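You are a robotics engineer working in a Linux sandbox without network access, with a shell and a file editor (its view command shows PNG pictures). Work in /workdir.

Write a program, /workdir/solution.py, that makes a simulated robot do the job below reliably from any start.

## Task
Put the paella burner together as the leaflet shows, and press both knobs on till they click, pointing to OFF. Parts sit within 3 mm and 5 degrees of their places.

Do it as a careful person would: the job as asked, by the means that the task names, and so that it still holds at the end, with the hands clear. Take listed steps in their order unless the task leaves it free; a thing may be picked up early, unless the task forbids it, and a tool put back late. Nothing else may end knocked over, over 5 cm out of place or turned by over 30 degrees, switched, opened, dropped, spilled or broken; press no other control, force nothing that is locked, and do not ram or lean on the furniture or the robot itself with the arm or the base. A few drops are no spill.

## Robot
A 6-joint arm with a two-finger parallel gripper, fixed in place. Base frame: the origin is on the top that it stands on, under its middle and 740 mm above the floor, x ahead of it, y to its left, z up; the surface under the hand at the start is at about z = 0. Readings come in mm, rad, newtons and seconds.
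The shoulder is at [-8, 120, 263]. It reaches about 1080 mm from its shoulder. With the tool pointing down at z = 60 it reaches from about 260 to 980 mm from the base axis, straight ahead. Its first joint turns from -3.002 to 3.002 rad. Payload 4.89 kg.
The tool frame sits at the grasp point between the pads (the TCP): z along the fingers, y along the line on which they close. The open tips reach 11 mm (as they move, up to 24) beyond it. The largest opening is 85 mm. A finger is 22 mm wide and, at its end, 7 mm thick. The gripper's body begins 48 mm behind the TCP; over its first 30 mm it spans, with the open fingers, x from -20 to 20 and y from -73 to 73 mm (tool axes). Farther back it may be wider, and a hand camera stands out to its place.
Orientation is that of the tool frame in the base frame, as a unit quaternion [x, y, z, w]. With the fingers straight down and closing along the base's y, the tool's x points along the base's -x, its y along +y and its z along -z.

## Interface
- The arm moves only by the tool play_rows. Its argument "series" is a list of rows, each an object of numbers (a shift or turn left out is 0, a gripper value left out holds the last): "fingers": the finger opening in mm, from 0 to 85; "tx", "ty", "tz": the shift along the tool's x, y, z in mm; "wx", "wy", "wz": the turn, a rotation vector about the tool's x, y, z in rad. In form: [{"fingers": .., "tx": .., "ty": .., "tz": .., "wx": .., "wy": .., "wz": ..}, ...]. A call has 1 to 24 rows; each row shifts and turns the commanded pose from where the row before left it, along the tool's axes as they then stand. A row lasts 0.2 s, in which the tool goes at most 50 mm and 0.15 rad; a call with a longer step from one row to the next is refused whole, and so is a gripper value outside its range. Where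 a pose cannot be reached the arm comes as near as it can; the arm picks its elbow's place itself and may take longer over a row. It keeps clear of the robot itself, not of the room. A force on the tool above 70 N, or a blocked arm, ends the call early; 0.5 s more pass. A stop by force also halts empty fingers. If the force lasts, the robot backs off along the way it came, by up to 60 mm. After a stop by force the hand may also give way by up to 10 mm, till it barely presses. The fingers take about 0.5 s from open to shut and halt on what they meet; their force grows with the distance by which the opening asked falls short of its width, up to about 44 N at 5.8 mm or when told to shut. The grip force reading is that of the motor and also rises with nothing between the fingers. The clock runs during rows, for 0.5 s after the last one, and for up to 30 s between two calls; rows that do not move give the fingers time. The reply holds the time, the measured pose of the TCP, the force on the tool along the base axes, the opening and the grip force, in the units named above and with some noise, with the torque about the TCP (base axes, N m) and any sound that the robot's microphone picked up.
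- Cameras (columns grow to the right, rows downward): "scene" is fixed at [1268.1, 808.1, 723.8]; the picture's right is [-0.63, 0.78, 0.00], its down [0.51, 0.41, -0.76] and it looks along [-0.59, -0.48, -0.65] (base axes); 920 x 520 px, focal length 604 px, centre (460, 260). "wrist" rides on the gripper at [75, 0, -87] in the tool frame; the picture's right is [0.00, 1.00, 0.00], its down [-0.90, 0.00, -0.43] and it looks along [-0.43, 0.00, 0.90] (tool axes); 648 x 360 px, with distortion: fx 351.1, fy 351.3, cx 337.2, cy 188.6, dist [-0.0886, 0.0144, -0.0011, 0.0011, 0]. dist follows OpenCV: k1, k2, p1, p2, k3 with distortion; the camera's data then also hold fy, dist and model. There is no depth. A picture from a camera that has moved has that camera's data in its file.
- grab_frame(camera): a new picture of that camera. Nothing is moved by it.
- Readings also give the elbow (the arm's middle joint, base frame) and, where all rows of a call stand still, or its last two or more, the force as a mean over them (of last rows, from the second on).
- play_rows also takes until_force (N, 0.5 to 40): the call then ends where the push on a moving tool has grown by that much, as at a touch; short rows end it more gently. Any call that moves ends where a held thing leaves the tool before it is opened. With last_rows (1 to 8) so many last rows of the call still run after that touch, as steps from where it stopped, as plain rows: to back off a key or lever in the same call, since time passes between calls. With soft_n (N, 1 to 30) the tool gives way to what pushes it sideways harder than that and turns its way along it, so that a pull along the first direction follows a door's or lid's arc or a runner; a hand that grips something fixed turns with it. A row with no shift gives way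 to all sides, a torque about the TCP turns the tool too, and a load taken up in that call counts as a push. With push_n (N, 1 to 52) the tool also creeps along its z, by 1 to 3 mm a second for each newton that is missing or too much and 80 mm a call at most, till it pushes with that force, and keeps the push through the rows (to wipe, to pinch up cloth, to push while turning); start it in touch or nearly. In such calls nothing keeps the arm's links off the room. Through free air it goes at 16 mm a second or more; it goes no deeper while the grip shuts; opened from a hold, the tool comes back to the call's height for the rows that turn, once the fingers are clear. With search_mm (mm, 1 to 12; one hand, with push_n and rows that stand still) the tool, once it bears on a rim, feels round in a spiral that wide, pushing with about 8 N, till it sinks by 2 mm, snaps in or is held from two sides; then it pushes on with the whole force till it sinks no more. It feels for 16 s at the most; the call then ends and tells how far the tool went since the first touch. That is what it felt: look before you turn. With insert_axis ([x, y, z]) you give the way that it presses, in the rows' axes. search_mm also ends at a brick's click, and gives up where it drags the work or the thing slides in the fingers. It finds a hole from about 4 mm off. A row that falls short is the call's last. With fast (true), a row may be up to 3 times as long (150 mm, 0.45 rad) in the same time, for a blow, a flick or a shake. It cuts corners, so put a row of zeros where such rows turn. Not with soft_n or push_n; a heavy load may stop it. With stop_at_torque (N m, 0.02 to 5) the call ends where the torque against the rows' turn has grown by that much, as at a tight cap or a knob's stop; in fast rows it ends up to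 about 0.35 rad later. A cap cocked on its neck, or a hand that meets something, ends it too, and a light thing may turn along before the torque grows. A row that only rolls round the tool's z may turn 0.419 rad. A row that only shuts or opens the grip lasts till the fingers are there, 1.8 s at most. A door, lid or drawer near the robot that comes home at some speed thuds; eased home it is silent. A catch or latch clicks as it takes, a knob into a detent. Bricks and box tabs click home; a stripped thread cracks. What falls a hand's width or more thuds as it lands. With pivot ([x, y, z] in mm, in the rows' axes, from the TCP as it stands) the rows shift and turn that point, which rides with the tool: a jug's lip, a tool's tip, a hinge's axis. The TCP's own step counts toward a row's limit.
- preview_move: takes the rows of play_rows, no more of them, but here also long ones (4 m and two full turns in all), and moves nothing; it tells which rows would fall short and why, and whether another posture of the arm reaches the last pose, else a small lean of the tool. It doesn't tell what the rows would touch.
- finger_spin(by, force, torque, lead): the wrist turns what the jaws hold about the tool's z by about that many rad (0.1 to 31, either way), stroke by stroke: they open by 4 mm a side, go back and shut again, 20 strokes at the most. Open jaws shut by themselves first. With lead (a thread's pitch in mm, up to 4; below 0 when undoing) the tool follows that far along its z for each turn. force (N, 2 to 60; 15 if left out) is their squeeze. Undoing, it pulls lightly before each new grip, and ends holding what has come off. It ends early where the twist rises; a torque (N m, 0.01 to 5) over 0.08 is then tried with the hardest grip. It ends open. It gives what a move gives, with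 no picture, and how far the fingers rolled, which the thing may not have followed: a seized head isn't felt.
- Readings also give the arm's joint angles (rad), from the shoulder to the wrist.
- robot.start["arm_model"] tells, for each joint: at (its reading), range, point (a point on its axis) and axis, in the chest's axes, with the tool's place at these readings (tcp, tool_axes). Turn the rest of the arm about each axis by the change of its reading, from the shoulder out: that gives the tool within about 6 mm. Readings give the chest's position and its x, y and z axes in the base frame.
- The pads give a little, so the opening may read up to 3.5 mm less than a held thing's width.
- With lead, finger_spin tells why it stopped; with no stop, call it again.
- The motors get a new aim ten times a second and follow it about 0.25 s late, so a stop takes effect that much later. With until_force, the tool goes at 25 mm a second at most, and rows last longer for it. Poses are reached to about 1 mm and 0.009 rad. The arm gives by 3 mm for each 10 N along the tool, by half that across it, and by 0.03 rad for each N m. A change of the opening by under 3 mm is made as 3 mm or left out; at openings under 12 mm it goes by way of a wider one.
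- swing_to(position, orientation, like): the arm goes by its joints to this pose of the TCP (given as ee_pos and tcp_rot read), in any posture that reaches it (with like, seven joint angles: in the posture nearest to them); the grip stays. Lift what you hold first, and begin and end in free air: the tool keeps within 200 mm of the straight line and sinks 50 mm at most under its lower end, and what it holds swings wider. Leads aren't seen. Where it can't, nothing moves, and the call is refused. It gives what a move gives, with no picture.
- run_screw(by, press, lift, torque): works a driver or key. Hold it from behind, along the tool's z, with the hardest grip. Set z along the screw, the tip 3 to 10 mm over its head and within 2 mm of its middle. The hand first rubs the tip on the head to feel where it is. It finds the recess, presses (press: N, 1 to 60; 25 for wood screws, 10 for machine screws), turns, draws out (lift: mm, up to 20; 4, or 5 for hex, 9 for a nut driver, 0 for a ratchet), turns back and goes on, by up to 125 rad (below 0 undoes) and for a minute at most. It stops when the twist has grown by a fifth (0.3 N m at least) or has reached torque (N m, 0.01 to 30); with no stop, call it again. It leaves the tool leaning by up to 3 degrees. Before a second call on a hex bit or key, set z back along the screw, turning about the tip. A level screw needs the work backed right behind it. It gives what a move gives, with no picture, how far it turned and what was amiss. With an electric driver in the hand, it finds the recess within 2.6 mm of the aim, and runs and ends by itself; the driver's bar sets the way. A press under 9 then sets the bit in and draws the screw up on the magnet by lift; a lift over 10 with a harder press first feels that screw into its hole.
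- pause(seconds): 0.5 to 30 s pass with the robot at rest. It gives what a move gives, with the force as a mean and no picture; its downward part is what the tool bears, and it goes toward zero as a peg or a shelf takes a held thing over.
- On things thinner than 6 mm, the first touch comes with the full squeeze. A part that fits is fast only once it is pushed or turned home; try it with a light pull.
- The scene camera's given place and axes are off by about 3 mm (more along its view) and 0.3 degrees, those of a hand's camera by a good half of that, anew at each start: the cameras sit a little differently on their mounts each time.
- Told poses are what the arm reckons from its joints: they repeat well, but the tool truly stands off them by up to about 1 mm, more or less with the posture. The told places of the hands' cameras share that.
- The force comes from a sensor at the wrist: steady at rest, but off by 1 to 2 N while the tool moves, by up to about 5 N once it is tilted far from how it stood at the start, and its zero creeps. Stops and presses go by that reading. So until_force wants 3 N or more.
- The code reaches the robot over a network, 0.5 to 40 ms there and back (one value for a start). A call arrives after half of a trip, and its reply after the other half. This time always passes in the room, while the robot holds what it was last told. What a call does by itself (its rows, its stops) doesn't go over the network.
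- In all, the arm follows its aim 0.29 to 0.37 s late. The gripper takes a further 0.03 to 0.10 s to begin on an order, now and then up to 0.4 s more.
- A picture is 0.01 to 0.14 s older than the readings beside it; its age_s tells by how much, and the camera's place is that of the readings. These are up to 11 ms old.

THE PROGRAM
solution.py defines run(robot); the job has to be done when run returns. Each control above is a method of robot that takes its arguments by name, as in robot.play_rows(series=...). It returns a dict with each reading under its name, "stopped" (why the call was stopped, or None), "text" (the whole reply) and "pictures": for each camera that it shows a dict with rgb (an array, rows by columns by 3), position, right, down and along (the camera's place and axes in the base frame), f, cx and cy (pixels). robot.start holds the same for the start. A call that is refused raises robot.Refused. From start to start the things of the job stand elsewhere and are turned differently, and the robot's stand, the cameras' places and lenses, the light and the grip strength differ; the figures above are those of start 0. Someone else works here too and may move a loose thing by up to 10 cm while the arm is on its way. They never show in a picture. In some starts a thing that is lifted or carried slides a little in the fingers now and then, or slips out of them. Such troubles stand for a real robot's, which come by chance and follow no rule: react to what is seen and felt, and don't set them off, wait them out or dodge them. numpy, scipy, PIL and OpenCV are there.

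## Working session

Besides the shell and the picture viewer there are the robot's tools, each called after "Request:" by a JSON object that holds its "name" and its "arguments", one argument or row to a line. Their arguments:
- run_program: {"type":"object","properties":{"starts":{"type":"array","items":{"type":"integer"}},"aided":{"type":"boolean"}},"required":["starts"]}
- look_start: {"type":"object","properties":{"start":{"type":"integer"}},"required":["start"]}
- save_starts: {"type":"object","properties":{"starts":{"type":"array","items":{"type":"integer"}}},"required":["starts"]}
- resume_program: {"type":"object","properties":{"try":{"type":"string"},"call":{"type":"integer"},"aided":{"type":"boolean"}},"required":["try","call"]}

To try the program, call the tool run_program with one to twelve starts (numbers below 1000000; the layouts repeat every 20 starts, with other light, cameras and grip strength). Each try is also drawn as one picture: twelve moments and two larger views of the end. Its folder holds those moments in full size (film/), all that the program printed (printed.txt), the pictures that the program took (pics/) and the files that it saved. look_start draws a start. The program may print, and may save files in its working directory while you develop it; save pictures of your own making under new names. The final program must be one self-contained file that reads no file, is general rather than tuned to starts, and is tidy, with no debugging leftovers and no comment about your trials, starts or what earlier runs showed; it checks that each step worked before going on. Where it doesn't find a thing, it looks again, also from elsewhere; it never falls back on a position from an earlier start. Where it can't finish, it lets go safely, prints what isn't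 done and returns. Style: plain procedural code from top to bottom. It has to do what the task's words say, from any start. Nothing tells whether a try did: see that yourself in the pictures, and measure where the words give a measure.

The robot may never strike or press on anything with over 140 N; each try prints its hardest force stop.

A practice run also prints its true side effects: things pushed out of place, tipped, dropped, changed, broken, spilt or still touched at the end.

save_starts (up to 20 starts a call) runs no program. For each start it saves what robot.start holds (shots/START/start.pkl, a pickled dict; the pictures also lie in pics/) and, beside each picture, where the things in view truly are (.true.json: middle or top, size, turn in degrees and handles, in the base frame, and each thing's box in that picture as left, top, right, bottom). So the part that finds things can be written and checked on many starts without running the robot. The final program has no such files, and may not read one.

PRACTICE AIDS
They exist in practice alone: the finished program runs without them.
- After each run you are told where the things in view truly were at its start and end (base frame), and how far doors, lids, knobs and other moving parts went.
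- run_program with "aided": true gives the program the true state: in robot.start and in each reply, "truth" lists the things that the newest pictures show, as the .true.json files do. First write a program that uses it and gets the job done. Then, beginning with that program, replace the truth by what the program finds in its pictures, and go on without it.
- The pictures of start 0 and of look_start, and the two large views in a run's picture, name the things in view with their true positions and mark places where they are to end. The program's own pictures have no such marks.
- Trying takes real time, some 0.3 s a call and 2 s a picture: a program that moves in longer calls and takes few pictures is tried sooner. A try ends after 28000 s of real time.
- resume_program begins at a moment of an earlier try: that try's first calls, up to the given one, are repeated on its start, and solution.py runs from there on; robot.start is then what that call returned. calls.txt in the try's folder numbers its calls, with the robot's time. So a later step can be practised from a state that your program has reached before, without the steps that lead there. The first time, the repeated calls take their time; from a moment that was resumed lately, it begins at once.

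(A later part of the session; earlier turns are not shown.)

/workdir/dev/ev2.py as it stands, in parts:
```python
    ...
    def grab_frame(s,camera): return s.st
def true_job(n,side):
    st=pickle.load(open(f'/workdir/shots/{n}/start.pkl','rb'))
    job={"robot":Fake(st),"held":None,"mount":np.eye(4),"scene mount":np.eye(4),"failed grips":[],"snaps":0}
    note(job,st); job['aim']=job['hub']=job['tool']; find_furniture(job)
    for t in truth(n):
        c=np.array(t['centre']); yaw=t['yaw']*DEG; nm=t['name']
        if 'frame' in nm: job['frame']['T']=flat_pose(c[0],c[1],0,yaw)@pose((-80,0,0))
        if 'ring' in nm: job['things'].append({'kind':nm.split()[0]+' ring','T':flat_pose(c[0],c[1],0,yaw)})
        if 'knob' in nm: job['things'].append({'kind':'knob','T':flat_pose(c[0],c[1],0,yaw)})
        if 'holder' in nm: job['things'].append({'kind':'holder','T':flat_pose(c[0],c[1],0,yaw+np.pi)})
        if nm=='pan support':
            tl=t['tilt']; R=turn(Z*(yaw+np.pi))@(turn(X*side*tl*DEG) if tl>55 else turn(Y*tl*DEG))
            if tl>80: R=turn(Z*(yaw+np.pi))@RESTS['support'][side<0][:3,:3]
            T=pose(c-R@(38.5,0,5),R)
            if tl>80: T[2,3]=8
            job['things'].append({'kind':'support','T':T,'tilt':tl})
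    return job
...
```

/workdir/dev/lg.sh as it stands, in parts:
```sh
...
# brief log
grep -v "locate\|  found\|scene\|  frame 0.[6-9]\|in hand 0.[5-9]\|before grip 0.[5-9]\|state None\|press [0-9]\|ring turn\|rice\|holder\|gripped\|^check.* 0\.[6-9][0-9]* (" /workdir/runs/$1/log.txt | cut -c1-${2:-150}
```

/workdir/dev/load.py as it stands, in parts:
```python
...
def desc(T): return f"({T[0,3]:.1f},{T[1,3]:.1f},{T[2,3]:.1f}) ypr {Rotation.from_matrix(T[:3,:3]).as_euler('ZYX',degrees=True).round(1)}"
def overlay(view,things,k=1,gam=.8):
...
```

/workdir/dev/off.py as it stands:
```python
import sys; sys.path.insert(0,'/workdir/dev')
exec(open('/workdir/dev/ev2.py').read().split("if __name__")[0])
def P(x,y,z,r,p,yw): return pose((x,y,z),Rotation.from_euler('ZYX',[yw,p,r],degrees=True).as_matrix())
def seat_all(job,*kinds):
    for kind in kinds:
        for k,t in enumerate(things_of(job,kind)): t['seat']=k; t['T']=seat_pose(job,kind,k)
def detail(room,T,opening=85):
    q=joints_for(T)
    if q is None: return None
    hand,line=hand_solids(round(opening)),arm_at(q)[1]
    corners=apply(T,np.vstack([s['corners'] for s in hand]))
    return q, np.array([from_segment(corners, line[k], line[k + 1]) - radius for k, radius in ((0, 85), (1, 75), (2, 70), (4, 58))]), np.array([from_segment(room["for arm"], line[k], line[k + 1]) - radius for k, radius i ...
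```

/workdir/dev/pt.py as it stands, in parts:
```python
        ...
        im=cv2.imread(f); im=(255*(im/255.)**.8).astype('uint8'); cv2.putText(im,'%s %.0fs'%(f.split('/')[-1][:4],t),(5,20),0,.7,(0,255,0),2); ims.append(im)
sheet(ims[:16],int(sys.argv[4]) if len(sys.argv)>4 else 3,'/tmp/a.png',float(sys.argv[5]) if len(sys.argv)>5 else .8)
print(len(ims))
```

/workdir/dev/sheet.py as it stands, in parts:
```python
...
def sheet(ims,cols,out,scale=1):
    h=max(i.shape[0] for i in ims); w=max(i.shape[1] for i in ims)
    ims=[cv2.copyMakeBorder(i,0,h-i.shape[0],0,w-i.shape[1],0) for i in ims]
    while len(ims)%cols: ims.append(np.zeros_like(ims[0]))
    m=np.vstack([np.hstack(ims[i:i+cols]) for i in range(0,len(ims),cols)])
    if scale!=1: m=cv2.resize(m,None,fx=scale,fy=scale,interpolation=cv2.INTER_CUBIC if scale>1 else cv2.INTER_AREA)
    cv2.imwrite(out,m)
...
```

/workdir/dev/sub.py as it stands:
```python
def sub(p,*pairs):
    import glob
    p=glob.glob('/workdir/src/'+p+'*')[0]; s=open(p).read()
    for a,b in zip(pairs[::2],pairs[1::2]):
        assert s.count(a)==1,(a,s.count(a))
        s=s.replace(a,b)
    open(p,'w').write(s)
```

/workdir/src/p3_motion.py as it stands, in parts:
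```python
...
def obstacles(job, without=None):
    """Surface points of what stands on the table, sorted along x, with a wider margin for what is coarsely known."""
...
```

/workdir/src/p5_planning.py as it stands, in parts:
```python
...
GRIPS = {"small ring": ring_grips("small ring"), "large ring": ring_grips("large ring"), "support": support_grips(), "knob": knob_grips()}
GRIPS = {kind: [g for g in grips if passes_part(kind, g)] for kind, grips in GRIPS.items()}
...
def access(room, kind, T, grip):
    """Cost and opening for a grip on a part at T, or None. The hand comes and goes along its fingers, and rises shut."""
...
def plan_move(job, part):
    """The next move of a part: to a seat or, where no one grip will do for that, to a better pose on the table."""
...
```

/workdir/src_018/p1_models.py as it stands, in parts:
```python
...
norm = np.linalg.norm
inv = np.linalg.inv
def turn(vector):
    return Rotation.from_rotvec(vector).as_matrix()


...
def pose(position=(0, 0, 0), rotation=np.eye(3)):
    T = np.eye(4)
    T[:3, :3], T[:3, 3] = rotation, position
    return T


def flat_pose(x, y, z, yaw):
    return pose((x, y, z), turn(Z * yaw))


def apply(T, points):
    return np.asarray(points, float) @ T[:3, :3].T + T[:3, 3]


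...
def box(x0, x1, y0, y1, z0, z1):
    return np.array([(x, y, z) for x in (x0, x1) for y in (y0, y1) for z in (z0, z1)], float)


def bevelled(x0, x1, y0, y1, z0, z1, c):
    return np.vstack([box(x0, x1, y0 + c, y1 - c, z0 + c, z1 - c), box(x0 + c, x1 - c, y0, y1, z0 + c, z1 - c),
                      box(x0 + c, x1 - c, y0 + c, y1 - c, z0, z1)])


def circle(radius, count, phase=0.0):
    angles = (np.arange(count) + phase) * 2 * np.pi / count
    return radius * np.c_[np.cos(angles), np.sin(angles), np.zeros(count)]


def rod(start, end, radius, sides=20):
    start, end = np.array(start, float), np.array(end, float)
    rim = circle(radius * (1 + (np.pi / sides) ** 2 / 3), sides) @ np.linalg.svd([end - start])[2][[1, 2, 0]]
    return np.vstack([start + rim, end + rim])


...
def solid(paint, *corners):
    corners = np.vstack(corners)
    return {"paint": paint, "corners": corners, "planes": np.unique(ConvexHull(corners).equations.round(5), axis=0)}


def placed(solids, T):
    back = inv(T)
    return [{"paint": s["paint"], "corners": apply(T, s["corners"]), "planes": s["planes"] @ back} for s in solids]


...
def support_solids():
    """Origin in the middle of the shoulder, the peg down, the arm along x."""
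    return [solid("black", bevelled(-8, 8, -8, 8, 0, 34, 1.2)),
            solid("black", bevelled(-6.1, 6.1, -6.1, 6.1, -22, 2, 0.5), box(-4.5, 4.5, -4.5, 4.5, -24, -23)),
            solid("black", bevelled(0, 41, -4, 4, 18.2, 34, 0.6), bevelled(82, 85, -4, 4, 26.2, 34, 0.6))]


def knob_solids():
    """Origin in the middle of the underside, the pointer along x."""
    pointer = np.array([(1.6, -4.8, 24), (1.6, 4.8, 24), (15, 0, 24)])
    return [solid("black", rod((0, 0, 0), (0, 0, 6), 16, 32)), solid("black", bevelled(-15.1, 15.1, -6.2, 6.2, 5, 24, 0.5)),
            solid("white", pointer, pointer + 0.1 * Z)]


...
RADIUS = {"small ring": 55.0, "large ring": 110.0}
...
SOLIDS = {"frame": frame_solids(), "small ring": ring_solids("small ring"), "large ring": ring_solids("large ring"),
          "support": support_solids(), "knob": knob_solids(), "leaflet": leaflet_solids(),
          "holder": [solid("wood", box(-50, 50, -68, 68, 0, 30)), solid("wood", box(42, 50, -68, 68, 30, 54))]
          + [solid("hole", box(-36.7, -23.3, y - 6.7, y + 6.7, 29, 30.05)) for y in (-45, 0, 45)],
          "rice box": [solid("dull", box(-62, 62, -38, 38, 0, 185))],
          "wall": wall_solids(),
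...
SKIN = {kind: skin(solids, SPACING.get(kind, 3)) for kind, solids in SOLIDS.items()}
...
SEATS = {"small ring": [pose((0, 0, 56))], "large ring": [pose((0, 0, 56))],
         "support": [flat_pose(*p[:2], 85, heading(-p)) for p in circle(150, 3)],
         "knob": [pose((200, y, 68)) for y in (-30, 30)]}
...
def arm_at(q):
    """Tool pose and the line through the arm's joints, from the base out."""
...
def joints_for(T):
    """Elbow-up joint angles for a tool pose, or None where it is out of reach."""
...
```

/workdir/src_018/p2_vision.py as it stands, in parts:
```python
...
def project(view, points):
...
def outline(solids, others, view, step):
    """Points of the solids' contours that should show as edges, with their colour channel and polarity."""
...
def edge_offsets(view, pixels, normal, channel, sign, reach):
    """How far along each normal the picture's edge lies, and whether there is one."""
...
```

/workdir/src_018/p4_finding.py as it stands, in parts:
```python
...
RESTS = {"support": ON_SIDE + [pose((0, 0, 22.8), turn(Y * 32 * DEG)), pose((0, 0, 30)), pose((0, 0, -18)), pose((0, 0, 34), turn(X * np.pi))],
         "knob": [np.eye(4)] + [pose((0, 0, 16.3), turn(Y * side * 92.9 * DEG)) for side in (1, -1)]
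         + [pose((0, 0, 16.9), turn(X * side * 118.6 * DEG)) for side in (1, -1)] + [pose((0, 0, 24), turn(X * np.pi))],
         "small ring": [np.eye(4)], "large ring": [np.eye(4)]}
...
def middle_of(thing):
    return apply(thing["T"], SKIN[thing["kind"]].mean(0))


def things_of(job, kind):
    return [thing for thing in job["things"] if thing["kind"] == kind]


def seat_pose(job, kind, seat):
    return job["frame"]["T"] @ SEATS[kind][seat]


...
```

```bash
cd /workdir && cat > dev/rp.py <<'EOF'
"""views of a run from its pictures and log"""
exec(open('/workdir/dev/off.py').read())
import re
def parseT(s):
    v=[float(x) for x in re.split(r'[ |]',s.strip('()'))]; return P(*v)
def poses_in(line): return [parseT(m) for m in re.findall(r'\([-\d. ]+\|[-\d. ]+\)',line)]
def run_views(name):
    run=glob.glob(f'/workdir/runs/{name}')[0]; log=open(run+'/log.txt').read().splitlines()
    mount=poses_in([l for l in log if l.startswith('calibrate')][0])[1]
    calls=[float(l.split()[1]) for l in open(run+'/calls.txt') if 'grab_frame' in l]
    pics=[p for p in sorted(glob.glob(run+'/pics/*.png'),key=lambda f:int(f.split('/')[-1].split('_')[0])) if not p.split('/')[-1].startswith('000_')]
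    def view(k):
        d=json.load(open(pics[k][:-4]+'.json')); d['rgb']=cv2.imread(pics[k])[:,:,::-1].copy(); v=_mv(d); v['T']=v['T']@mount; v['file']=pics[k]; return v
    return log,[(t,k) for k,t in enumerate(calls) if 'wrist' in pics[k]],view
_mv=make_view
EOF
cat > dev/dims.py <<'EOF'
exec(open('/workdir/dev/rp.py').read())
kind=sys.argv[1]
def knob(p):
    pointer=np.array([(p['p0'],-p['pw'],p['H']),(p['p0'],p['pw'],p['H']),(p['p1'],0,p['H'])])
    return [("black",np.vstack([circle(p['r'],32),circle(p['r'],32)+Z*(p['h']-p['c']),circle(p['r']-p['c'],32)+Z*p['h']])),
            ("black",bevelled(-p['bx'],p['bx'],-p['by'],p['by'],3,p['H'],p['bc'])),("white",np.vstack([pointer,pointer+.1*Z]))]
def support(p):
    return [("black", bevelled(-p['hw'], p['hw'], -p['hy'], p['hy'], 0, p['H'], p['c'])),
            ("black", np.vstack([bevelled(-p['pw'], p['pw'], -p['py'], p['py'], p['p0'], 2, 0.5), box(-p['tw'], p['tw'], -p['tw'], p['tw'], p['p1'], p['p1']+.1)])),
            ("black", np.vstack([bevelled(0, p['ax'], -p['aw'], p['aw'], p['a0'], p['at'], p['ac']), bevelled(p['L']-3, p['L'], -p['aw'], p['aw'], p['a1'], p['at'], p['ac'])]))]
fn,par={'knob':(knob,dict(r=16,h=6,c=.5,bx=15.1,by=6.2,H=24,bc=.5,p0=1.6,pw=4.8,p1=15)),'support':(support,dict(hw=8,hy=8,H=34,c=1.2,pw=6.1,py=6.1,p0=-22,tw=4.5,p1=-24,ax=41,aw=4,a0=18.2,at=34,ac=.6,L=85,a1=26.2))}[kind]
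groups=[]
for s in (0,2,4,7,8,9,13,1,11):
    log,ws,view=run_views(f'019_start{s}')
    for i,l in enumerate(log):
        if l.startswith('== '+kind) and log[i+2].startswith(f'  locate {kind} 2 0.'):
            t=float(l.split()[2]); ks=[k for tt,k in ws if tt>t+.6][:3]; T=poses_in(log[i+2])[0]
            three=any(x.startswith('  before grip 0.') for x in log[i+3:i+6])
            if T[2,3]<25 and three: groups.append([T,[view(k) for k in ks]])
print(len(groups))
keys=list(par); x=np.array([par[k] for k in keys],float); x0=x.copy()
def contour(solids,view):
    out=outline(solids,[],view,2.0)
    if out is None: return None
    pts=out[0]; idx=[]
    C=np.vstack([s['corners'] for s in solids]); own=np.concatenate([[k]*len(s['corners']) for k,s in enumerate(solids)])
    W=np.zeros((len(pts),len(C))); best=np.full(len(pts),9.)
    for k,s in enumerate(solids):
        o=np.flatnonzero(own==k); loc=apply(inv(view['T']),s['corners']); a=cv2.convexHull((loc[:,:2]/loc[:,2:]*view['lens'][0,0]).astype(np.float32),returnPoints=False)[:,0]
        for i,j in zip(o[a],o[np.roll(a,-1)]):
            e=C[j]-C[i]; u=np.clip((pts-C[i])@e/(e@e),0,1); d=norm(C[i]+u[:,None]*e-pts,axis=1); m=d<best
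            W[m]=0; W[m,i]=1-u[m]; W[m,j]=u[m]; best[m]=d[m]
    return out,W
bias=np.zeros(len(groups))
for it,reach in enumerate((3,2,2,1.5,1.5,1.5)):
    model=fn(dict(zip(keys,x))); SOLIDS[kind]=[solid(c,v) for c,v in model]; V=np.vstack([v for _,v in model])
    dV=[(np.vstack([v for _,v in fn(dict(zip(keys,x+.01*e)))])-V)/.01 for e in np.eye(len(x))]
    n=len(x)+7*len(groups); H=np.diag(np.r_[np.full(len(x),1/.7**2),np.tile([1e-2]*3+[10]*3+[1/.3**2],len(groups))]); b=np.zeros(n); b[:len(x)]=(x-x0)/.7**2; E=[]
    for g,(T,views) in enumerate(groups):
        o=len(x)+7*g; b[o+6]=bias[g]/.3**2
        for v in views:
            c=contour(placed(SOLIDS[kind],T),v)
            if c is None: continue
            (pts,px,nr,ch,sg),W=c; off,seen=edge_offsets(v,px,nr,ch,sg,reach)
            G=np.stack([((project(v,pts+.05*e)-px)*nr).sum(1)/.05 for e in (X,Y,Z)],1)
            J=np.zeros((len(pts),n)); J[:,:len(x)]=np.stack([((W@d)@T[:3,:3].T*G).sum(1) for d in dV],1)
            J[:,o:o+3]=G; J[:,o+3:o+6]=np.cross(pts-T[:3,3],G); J[:,o+6]=sg; e=bias[g]*sg-off
            w=seen/(1+(e/(.3*reach))**2); H+=J.T@(w[:,None]*J); b+=J.T@(w*e); E.append(e[seen])
    d=-np.linalg.solve(H,b); x+=d[:len(x)]
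    for g,G in enumerate(groups):
        o=len(x)+7*g; G[0]=pose(G[0][:3,3]+d[o:o+3],turn(d[o+3:o+6])@G[0][:3,:3]); bias[g]+=d[o+6]
    print(np.median(abs(np.concatenate(E))).round(3),' '.join(f'{k}={v:.2f}' for k,v in zip(keys,x)),'bias',bias.mean().round(2),bias.std().round(2))
print([round(G[0][2,3],1) for G in groups])
ims=[]
for T,views in groups[:4]:
    for v in views:
        u=project(v,apply(T,SKIN[kind].mean(0))); k=5 if kind=='knob' else 2; r=40 if kind=='knob' else 100
        im=cv2.copyMakeBorder(overlay(v,[(kind,T)],k,.6),r*k,r*k,r*k,r*k,0); i,j=(u*k).astype(int); ims.append(im[j:j+2*r*k,i:i+2*r*k])
sheet(ims,4,'/tmp/a.png',1)
EOF
python dev/dims.py support; cp /tmp/a.png /tmp/b.png; python dev/dims.py knob
```

```text
27
0.347 hw=7.96 hy=7.95 H=33.79 c=1.36 pw=6.06 py=6.27 p0=-22.19 tw=4.52 p1=-24.03 ax=41.29 aw=4.05 a0=17.89 at=33.86 ac=0.97 L=84.84 a1=25.79 bias -0.01 0.1
0.18 hw=7.97 hy=7.96 H=33.77 c=1.39 pw=6.05 py=6.31 p0=-22.21 tw=4.55 p1=-24.03 ax=41.29 aw=4.07 a0=17.85 at=33.84 ac=1.03 L=84.82 a1=25.71 bias -0.02 0.11
0.17 hw=7.97 hy=7.97 H=33.77 c=1.40 pw=6.05 py=6.32 p0=-22.21 tw=4.55 p1=-24.02 ax=41.27 aw=4.07 a0=17.84 at=33.84 ac=1.04 L=84.81 a1=25.69 bias -0.03 0.11
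0.168 hw=7.97 hy=7.97 H=33.78 c=1.40 pw=6.05 py=6.32 p0=-22.21 tw=4.55 p1=-24.02 ax=41.23 aw=4.07 a0=17.84 at=33.84 ac=1.04 L=84.80 a1=25.68 bias -0.03 0.11
0.164 hw=7.97 hy=7.97 H=33.78 c=1.41 pw=6.05 py=6.33 p0=-22.20 tw=4.55 p1=-24.01 ax=41.21 aw=4.07 a0=17.84 at=33.84 ac=1.04 L=84.80 a1=25.68 bias -0.03 0.12
0.162 hw=7.97 hy=7.97 H=33.78 c=1.41 pw=6.05 py=6.33 p0=-22.20 tw=4.55 p1=-24.01 ax=41.21 aw=4.07 a0=17.84 at=33.84 ac=1.03 L=84.80 a1=25.68 bias -0.03 0.12
[np.float64(6.9), np.float64(22.6), np.float64(8.1), np.float64(21.9), np.float64(7.4), np.float64(7.7), np.float64(21.3), np.float64(21.3), np.float64(23.0), np.float64(7.5), np.float64(7.5), np.float64(7.7), np.float64(6.5), np.float64(20.9), np.float64(21.8), np.float64(7.5), np.float64(7.5), np.float64(7.6), np.float64(7.5), np.float64(7.5), np.float64(7.7), np.float64(7.5), np.float64(7.3), np.float64(7.5), np.float64(7.8), np.float64(7.1), np.float64(7.7)]
15
0.368 r=15.90 h=6.44 c=0.06 bx=15.23 by=6.29 H=24.49 bc=1.02 p0=1.80 pw=4.27 p1=14.80 bias -0.11 0.05
0.213 r=15.87 h=6.49 c=0.01 bx=15.24 by=6.30 H=24.52 bc=1.08 p0=1.80 pw=4.24 p1=14.86 bias -0.09 0.06
0.202 r=15.86 h=6.51 c=-0.01 bx=15.24 by=6.30 H=24.53 bc=1.09 p0=1.80 pw=4.22 p1=14.87 bias -0.09 0.06
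0.199 r=15.82 h=6.47 c=-0.09 bx=15.24 by=6.30 H=24.60 bc=1.09 p0=1.79 pw=4.23 p1=14.90 bias -0.07 0.07
0.198 r=15.80 h=6.48 c=-0.12 bx=15.24 by=6.30 H=24.63 bc=1.09 p0=1.80 pw=4.23 p1=14.90 bias -0.07 0.07
0.196 r=15.79 h=6.48 c=-0.14 bx=15.24 by=6.30 H=24.64 bc=1.09 p0=1.80 pw=4.23 p1=14.90 bias -0.07 0.07
[np.float64(-1.6), np.float64(-1.1), np.float64(-0.5), np.float64(-0.6), np.float64(-1.1), np.float64(-0.6), np.float64(-1.6), np.float64(-1.6), np.float64(-1.6), np.float64(-2.0), np.float64(-1.4), np.float64(-1.1), np.float64(-2.2), np.float64(-2.6), np.float64(-1.0)]
```

View /tmp/a.png

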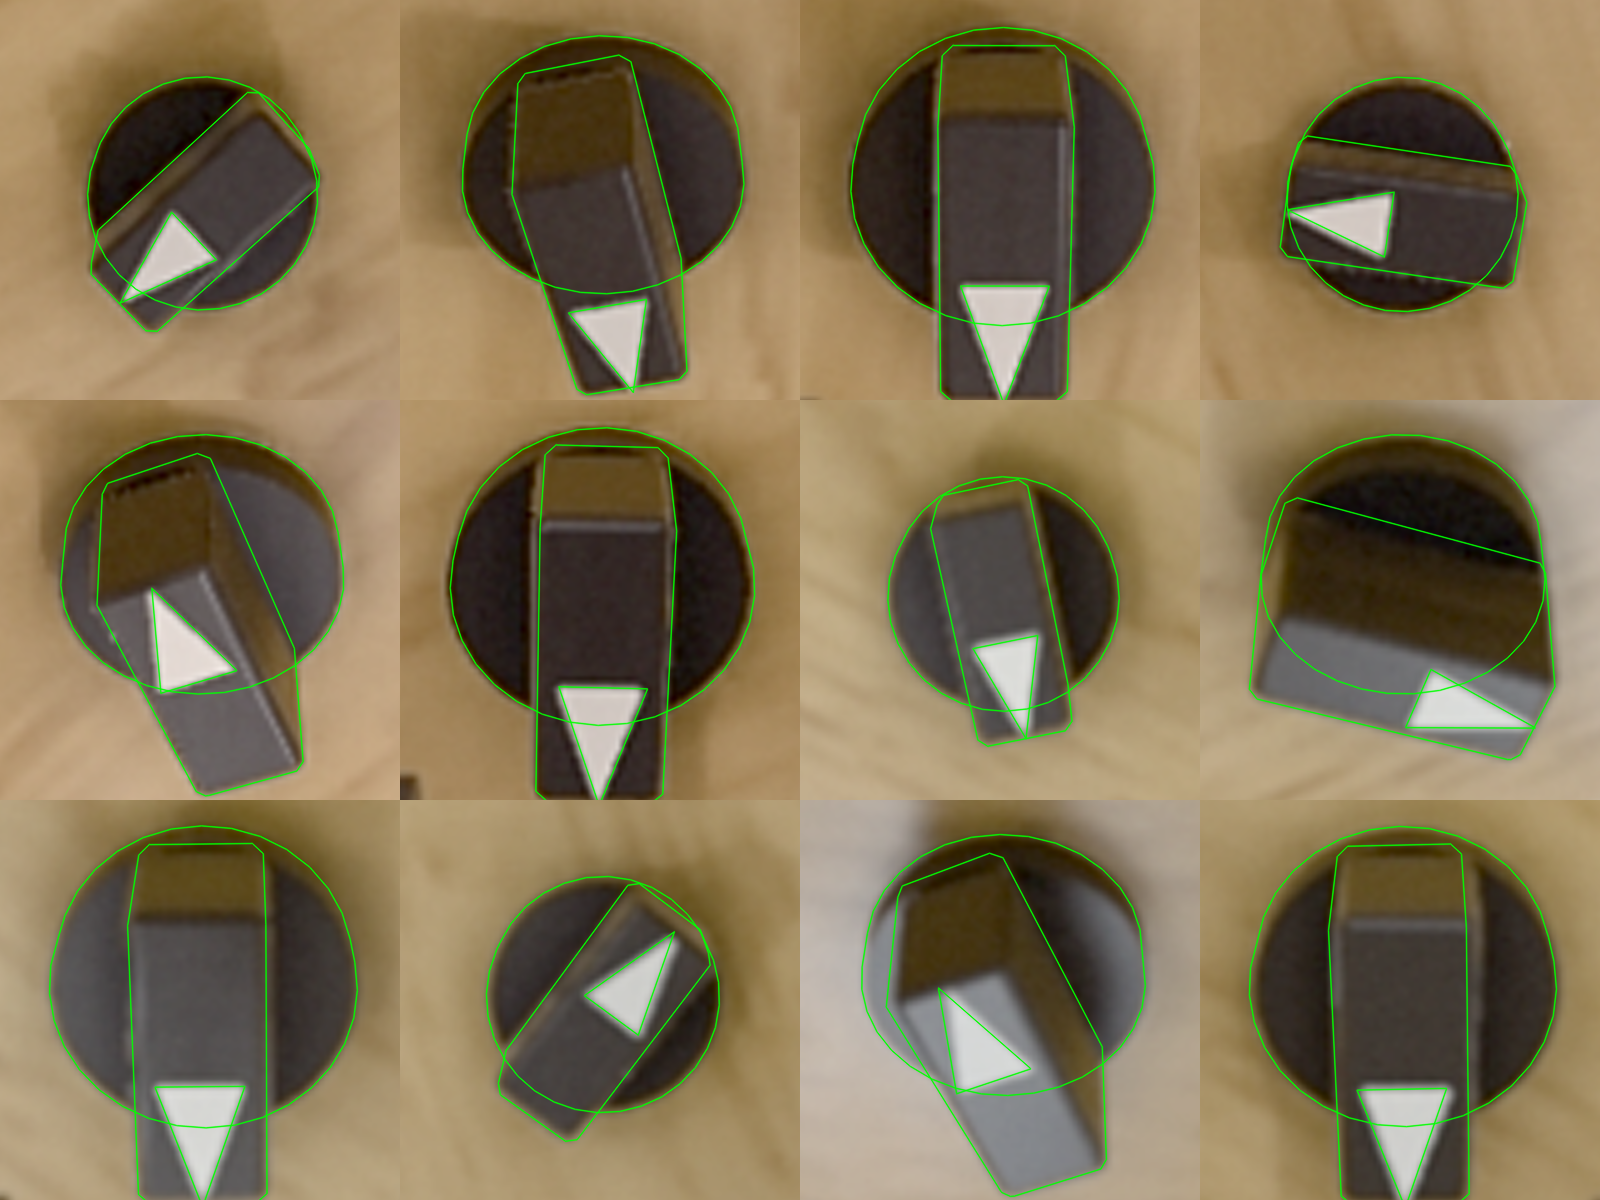

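```bash
cd /workdir && python - <<'EOF'
exec(open('dev/sub.py').read())
sub('p1','bevelled(-8, 8, -8, 8, 0, 34, 1.2)','bevelled(-8, 8, -8, 8, 0, 33.85, 1.4)',
'bevelled(0, 41, -4, 4, 18.2, 34, 0.6), bevelled(82, 85, -4, 4, 26.2, 34, 0.6)','bevelled(0, 41, -4.05, 4.05, 17.9, 33.85, 1), bevelled(82, 84.8, -4.05, 4.05, 25.7, 33.85, 1)',
'[(1.6, -4.8, 24), (1.6, 4.8, 24), (15, 0, 24)]','[(1.8, -4.25, 24.2), (1.8, 4.25, 24.2), (14.9, 0, 24.2)]',
'rod((0, 0, 0), (0, 0, 6), 16, 32)), solid("black", bevelled(-15.1, 15.1, -6.2, 6.2, 5, 24, 0.5))','rod((0, 0, 0), (0, 0, 6), 15.85, 32)), solid("black", bevelled(-15.2, 15.2, -6.3, 6.3, 3, 24.2, 1.1))')
EOF
cat > dev/mc.py <<'EOF'
"""planner under shifted / dropped parts"""
exec(open('/workdir/dev/off.py').read())
def scenario(n,seed,drop):
    rng=np.random.default_rng(seed*100+n); job=true_job(n,rng.choice([-1,1])); job['frame']['T'][2,3]=0
    loose=[t for t in job['things'] if t['kind'] in SEATS and t.get('tilt',90)>20 and (t['kind']!='support' or t['T'][2,3]<26)]
    if drop: loose=[t for t in job['things'] if t['kind'] in ('support','knob')]
    part=loose[rng.integers(len(loose))]; kind=part['kind']
    for k in SEATS:
        if k==kind: break
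        seat_all(job,k)
    mates=[t for t in things_of(job,kind) if t is not part]
    for t,s in zip(mates[:rng.integers(len(mates)+1)],rng.permutation(len(SEATS[kind]))): t['seat']=int(s); t['T']=seat_pose(job,kind,s)
    room=obstacles(job,part); tree=cKDTree(room['points'][room['points'][:,2]<(60 if kind in RADIUS else 130),:2]); c=middle_of(part)
    for _ in range(200):
        a=rng.uniform(0,6.28); d=rng.uniform(40,100)
        T=flat_pose(c[0]+d*np.cos(a),c[1]+d*np.sin(a),0,rng.uniform(-.2,.2))@pose(-c*(1,1,0))@part['T']
        if drop: T=flat_pose(c[0]+d*np.cos(a),c[1]+d*np.sin(a),0,rng.uniform(0,6.28))@RESTS[kind][rng.choice({'support':[0,1,0,1,2,5]+[6]*(len(RESTS['support'])>6),'knob':[0,0,1,2,3,4,5]}[kind])]
        B=apply(T,SKIN[kind][::3]); e=np.abs(apply(inv(job['table']),B)[:,:2]).max(0)
        if tree.query(B[:,:2])[0].min()>(2 if drop else 8) and e[0]<640 and e[1]<340 and norm(B.mean(0)[:2])<1000: part['T']=T; return job,part
    return None,None
def attempt(job,part):
    s=''
    for k in range(4):
        m=plan_move(job,part)
        if not m:
            room=obstacles(job,part)
            return s+'FAIL takes=%d'%sum(bool(access(room,part['kind'],part['T'],g)) for g in GRIPS[part['kind']])
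        part['T']=m['target']; s+='%.0f'%m['cost']+('>' if m['seat'] is None else '')
        if m['seat'] is not None: return s
    return s+'FAIL loop'
if __name__=='__main__':
    drop=int(sys.argv[1]); n_ok=n_all=0
    for seed in range(int(sys.argv[2]),int(sys.argv[3])):
        for n in range(20):
            job,part=scenario(n,seed,drop)
            if job is None: continue
            T0=part['T']; t0=time.time(); r=attempt(job,part); n_all+=1; n_ok+='FAIL' not in r
            if 'FAIL' in r or time.time()-t0>25: print(n,seed,part['kind'],desc(T0),r,'%.0fs'%(time.time()-t0),flush=True)
    print(n_ok,'of',n_all)
EOF
sed -i 's/^def true_job(n,side):/import copy\n_cache={}\ndef true_job(n,side):\n    import os\n    f=f"\/tmp\/tj{n}_{side}.pkl"\n    if not os.path.exists(f): pickle.dump({k:v for k,v in true_job0(n,side).items() if k!="robot"},open(f,"wb"))\n    return pickle.load(open(f,"rb"))\ndef true_job0(n,side):/' dev/ev2.py
sed -i 's/^exec(open(.\/workdir\/dev\/ev2.py.).read().split("if __name__")\[0\])/&/' dev/off.py
export OMP_NUM_THREADS=1 OPENBLAS_NUM_THREADS=1; (timeout 570 python dev/mc.py 0 0 6 > /tmp/o1 2>&1 & timeout 570 python dev/mc.py 1 0 4 > /tmp/o2 2>&1; wait); cat /tmp/o1 /tmp/o2
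```

```text
Traceback (most recent call last):
  File "/workdir/dev/mc.py", line 35, in <module>
    job,part=scenario(n,seed,drop)
             ~~~~~~~~^^^^^^^^^^^^^
  File "/workdir/dev/mc.py", line 4, in scenario
    rng=np.random.default_rng(seed*100+n); job=true_job(n,rng.choice([-1,1])); job['frame']['T'][2,3]=0
                                               ~~~~~~~~^^^^^^^^^^^^^^^^^^^^^^
  File "<string>", line 13, in true_job
  File "<string>", line 27, in true_job0
TypeError: list indices must be integers or slices, not numpy.bool
Traceback (most recent call last):
  File "/workdir/dev/mc.py", line 35, in <module>
    job,part=scenario(n,seed,drop)
             ~~~~~~~~^^^^^^^^^^^^^
  File "/workdir/dev/mc.py", line 4, in scenario
    rng=np.random.default_rng(seed*100+n); job=true_job(n,rng.choice([-1,1])); job['frame']['T'][2,3]=0
                                               ~~~~~~~~^^^^^^^^^^^^^^^^^^^^^^
  File "<string>", line 13, in true_job
  File "<string>", line 27, in true_job0
TypeError: list indices must be integers or slices, not numpy.bool
```

```bash
cd /workdir && rm -f /tmp/tj*.pkl; sed -i 's/rng.choice(\[-1,1\])/int(rng.choice([-1,1]))/' dev/mc.py; sed -i 's/pickle.dump({k:v for k,v in true_job0(n,side).items() if k!="robot"},open(f,"wb"))/j={k:v for k,v in true_job0(n,side).items() if k not in ("robot","reply")}; open(f,"wb").write(pickle.dumps(j))/' dev/ev2.py
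export OMP_NUM_THREADS=1 OPENBLAS_NUM_THREADS=1; (timeout 570 python dev/mc.py 0 0 6 > /tmp/o1 2>&1 & sleep 20; timeout 550 python dev/mc.py 1 0 4 > /tmp/o2 2>&1; wait); cat /tmp/o1 /tmp/o2
```

```text
4 2 support (102.7,217.7,8.0) ypr [56.2  2.9 90. ] FAIL takes=9 7s
19 2 knob (360.7,202.2,0.0) ypr [-148.3    0.     0. ] FAIL takes=0 0s
3 3 large ring (182.5,-145.8,0.0) ypr [-100.2    0.     0. ] FAIL takes=3 24s
4 3 support (119.0,210.0,8.0) ypr [59.3  2.9 90. ] FAIL takes=11 8s
11 3 small ring (175.5,154.7,0.0) ypr [-147.4    0.     0. ] FAIL takes=31 49s
6 4 small ring (174.6,-109.7,0.0) ypr [125.8   0.    0. ] FAIL takes=13 27s
16 4 small ring (145.1,-116.9,0.0) ypr [91.1  0.   0. ] FAIL takes=2 14s
2 5 small ring (181.8,142.7,0.0) ypr [-154.7    0.     0. ] FAIL takes=25 45s
4 5 small ring (344.6,139.4,0.0) ypr [-160.    0.    0.] FAIL takes=64 30s
11 5 knob (306.4,406.4,0.0) ypr [-47.1   0.    0. ] FAIL takes=0 0s
16 5 small ring (176.4,-155.2,0.0) ypr [87.8  0.   0. ] FAIL takes=14 27s
108 of 119
4 0 knob (695.9,393.1,16.3) ypr [  39.1   87.1 -180. ] FAIL takes=2 7s
7 0 knob (467.4,-271.8,24.0) ypr [-45.7   0.  180. ] FAIL takes=19 9s
9 0 knob (353.8,366.8,24.0) ypr [-30.6   0.  180. ] FAIL takes=25 9s
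13 0 knob (105.8,270.3,16.9) ypr [-19.4   0.  118.6] FAIL takes=8 9s
15 0 knob (495.2,-346.6,24.0) ypr [ 52.6   0.  180. ] FAIL takes=25 12s
16 0 support (319.8,32.7,8.0) ypr [-45.3   2.9  90. ] FAIL takes=13 11s
17 0 knob (504.0,395.1,24.0) ypr [138.8   0.  180. ] FAIL takes=26 10s
1 1 knob (318.2,333.3,16.9) ypr [ -28.     0.  -118.6] FAIL takes=13 9s
4 1 knob (519.1,391.8,24.0) ypr [ 78.8   0.  180. ] FAIL takes=23 12s
10 1 knob (291.4,205.9,24.0) ypr [-44.7   0.  180. ] FAIL takes=12 6s
15 1 knob (433.2,-406.3,16.9) ypr [ 42.4  -0.  118.6] FAIL takes=0 0s
17 1 knob (513.0,379.7,24.0) ypr [108.8   0.  180. ] FAIL takes=16 10s
18 1 knob (468.5,381.9,16.9) ypr [ 26.3   0.  118.6] FAIL takes=14 9s
19 1 knob (326.3,333.8,16.9) ypr [   8.6    0.  -118.6] FAIL takes=12 7s
1 2 knob (316.5,366.2,24.0) ypr [-177.7    0.   180. ] FAIL takes=16 15s
3 2 knob (677.9,-326.0,16.9) ypr [ -49.8    0.  -118.6] FAIL takes=20 10s
5 2 knob (131.7,276.8,16.3) ypr [-131.3   87.1  180. ] FAIL takes=0 0s
7 2 support (396.2,-23.7,34.0) ypr [176.3   0.  180. ] FAIL takes=4 14s
8 2 knob (114.0,401.1,16.9) ypr [-144.5    0.  -118.6] FAIL takes=22 13s
9 2 support (192.1,222.6,8.0) ypr [-66.7   2.9 -90. ] FAIL takes=0 0s
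10 2 knob (606.0,328.5,16.9) ypr [-106.1    0.  -118.6] FAIL takes=0 0s
13 2 knob (370.9,399.7,16.9) ypr [  -6.6    0.  -118.6] FAIL takes=18 13s
18 2 knob (432.5,336.4,24.0) ypr [ 93.4   0.  180. ] FAIL takes=25 9s
19 2 knob (360.7,202.2,16.3) ypr [113.6  87.1 180. ] FAIL takes=0 0s
0 3 knob (272.9,275.9,24.0) ypr [-60.9   0.  180. ] FAIL takes=10 9s
2 3 knob (671.4,391.0,16.3) ypr [ -91.5  -87.1 -180. ] FAIL takes=6 7s
7 3 knob (406.9,-297.5,16.9) ypr [ 43.2   0.  118.6] FAIL takes=4 12s
8 3 knob (525.8,424.0,16.9) ypr [ 26.6   0.  118.6] FAIL takes=11 10s
14 3 knob (439.8,339.7,24.0) ypr [ 96.1   0.  180. ] FAIL takes=13 9s
15 3 knob (483.0,-305.8,24.0) ypr [-105.2    0.  -180. ] FAIL takes=28 13s
16 3 knob (461.4,-311.1,24.0) ypr [153.9   0.  180. ] FAIL takes=25 14s
18 3 knob (453.0,397.1,24.0) ypr [-156.2    0.  -180. ] FAIL takes=20 6s
47 of 79
```

```bash
cd /workdir && grep -h -A2 "before grip 0 " runs/01[89]*/log.txt | grep -v "before\|--" | cut -c1-120; grep -B3 -A3 "fell short" runs/019_start7/log.txt | cut -c1-150; sed -n '40,75p' runs/019_start7/calls.txt | cut -c1-150; cat > /tmp/f.py <<'EOF'
exec(open('/workdir/dev/off.py').read())
for n,T in ((7,P(208.8,-267.6,605.9,171.8,4.1,-169.8)),(7,P(192.4,-150.7,639.9,169.3,-13.8,99.8)),(6,P(137.8,-292.9,573.8,171.6,-0.1,-8.6)),(6,P(94.0,-254.8,619.5,180.0,-9.1,-97.7))):
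    job=true_job(n,1); print(detail(obstacles(job),T)); print(arm_at(joints_for(T))[1].round())
EOF
python /tmp/f.py
```

```text
== small ring 87.8 (244.1 112.7 -1.2|-0.3 -0.2 -153.3)
  locate small ring 1 0.807 (196.5 160.2 -0.9|-1.2 0.4 1.9) [0]
== support 255 (70.8 287.5 7.6|-91.1 3.0 -95.1)
  locate support 1 0.83 (96.5 215.7 4.5|-89.5 2.8 -98.5) [0]
== small ring 122 (206.2 -146.8 -1.4|0.3 -0.2 125.3)
      ~ no way (263.0 -160.7 84.6|-179.7 -14.1 95.2) (215.2 -143.0 198.5|-180.0 -5.0 -160.0)
== large ring 178 (976.4 194.1 -1.3|0.1 -0.0 22.5)
  locate large ring 1 0.79 (913.1 200.9 -1.2|-0.0 -0.4 2.8) [0.01]
  find frame 0.901 (343.5 -530.8 -0.0|-0.0 0.0 98.6)
calibrate 6 0.933 (344.1 -527.9 -1.4|-0.0 0.0 98.8) (1.1 -0.4 1.7|-0.1 0.2 -0.2)
      ~ no way (257.1 -308.8 406.3|-179.9 3.0 -100.0) (260.9 -46.3 411.1|180.0 -21.0 80.0)
      ~ fell short (192.4 -150.7 639.9|169.3 -13.8 99.8) (208.8 -267.6 605.9|171.8 4.1 -169.8)
    scene 0.968 (-2.6 -1.0 0.4|0.2 -0.2 0.1)
  rice 0.814 (-60.0 -966.0 0.0|0.0 0.0 100.0)
  found large ring 0.826 (252.4 -807.5 -1.6|0.1 -0.1 0.1)
40 59.0 s grab_frame
41 62.4 s play_rows
42 63.4 s pause
43 63.4 s grab_frame
44 66.2 s play_rows
45 67.3 s pause
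46 67.3 s grab_frame
47 71.0 s play_rows
48 72.1 s pause
49 72.1 s grab_frame
50 72.5 s grab_frame
51 97.3 s play_rows
52 98.3 s pause
53 98.3 s grab_frame
54 102.2 s play_rows
55 103.2 s pause
56 103.2 s grab_frame
57 109.3 s play_rows
58 112.2 s play_rows
59 113.2 s pause
60 113.3 s grab_frame
61 115.6 s play_rows
62 116.6 s pause
63 120.7 s play_rows
64 121.7 s pause
65 121.7 s grab_frame
66 125.8 s play_rows
67 127.1 s play_rows
68 128.2 s pause
69 129.2 s pause
70 129.2 s grab_frame
71 132.4 s play_rows
72 133.5 s pause
73 133.5 s grab_frame
74 136.0 s play_rows
75 137.1 s pause
(array([-1.56, -0.32,  1.37,  0.9 ,  1.52, -1.74]), array([339.04, 329.27, 241.59,  76.6 ]), array([102.41,  37.86,  52.42,  51.29, 186.91]), 25.0)
[[  60.    0.  103.]
 [  60.    0.  263.]
 [ 198.    2.  263.]
 [ 196.  135.  666.]
 [  58.  134.  666.]
 [  63. -208.  860.]
 [ 197. -206.  860.]
 [ 198. -305.  845.]]
(array([-1.75, -0.48,  1.33,  0.56,  1.48, -0.34]), array([312.04, 307.13, 198.45,  66.4 ]), array([101.84,  23.19,  43.17,  47.07, 149.79]), 23.2)
[[  60.    0.  103.]
 [  60.    0.  263.]
 [ 196.  -24.  263.]
 [ 230.  169.  640.]
 [  95.  193.  640.]
 [  43.  -96.  899.]
 [ 175. -120.  899.]
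 [ 158. -214.  871.]]
(array([-1.78, -0.54,  1.66,  1.27,  1.56,  1.51]), array([303.77, 293.2 , 266.06,  79.57]), array([101.64,  58.29,  28.52,  22.52, 143.97]), 22.5)
[[  60.    0.  103.]
 [  60.    0.  263.]
 [ 195.  -28.  263.]
 [ 240.  184.  628.]
 [ 105.  212.  628.]
 [  32. -133.  799.]
 [ 163. -161.  799.]
 [ 143. -258.  813.]]
(array([-2.05, -0.6 ,  1.55,  1.09,  1.52,  2.8 ]), array([334.45, 319.81, 282.35,  77.82]), array([ 99.04, 112.1 ,  56.02,  50.02,  92.79]), 25.0)
[[  60.    0.  103.]
 [  60.    0.  263.]
 [ 183.  -63.  263.]
 [ 293.  151.  613.]
 [ 170.  214.  613.]
 [  25.  -68.  844.]
 [ 144. -129.  844.]
 [  99. -217.  858.]]
```

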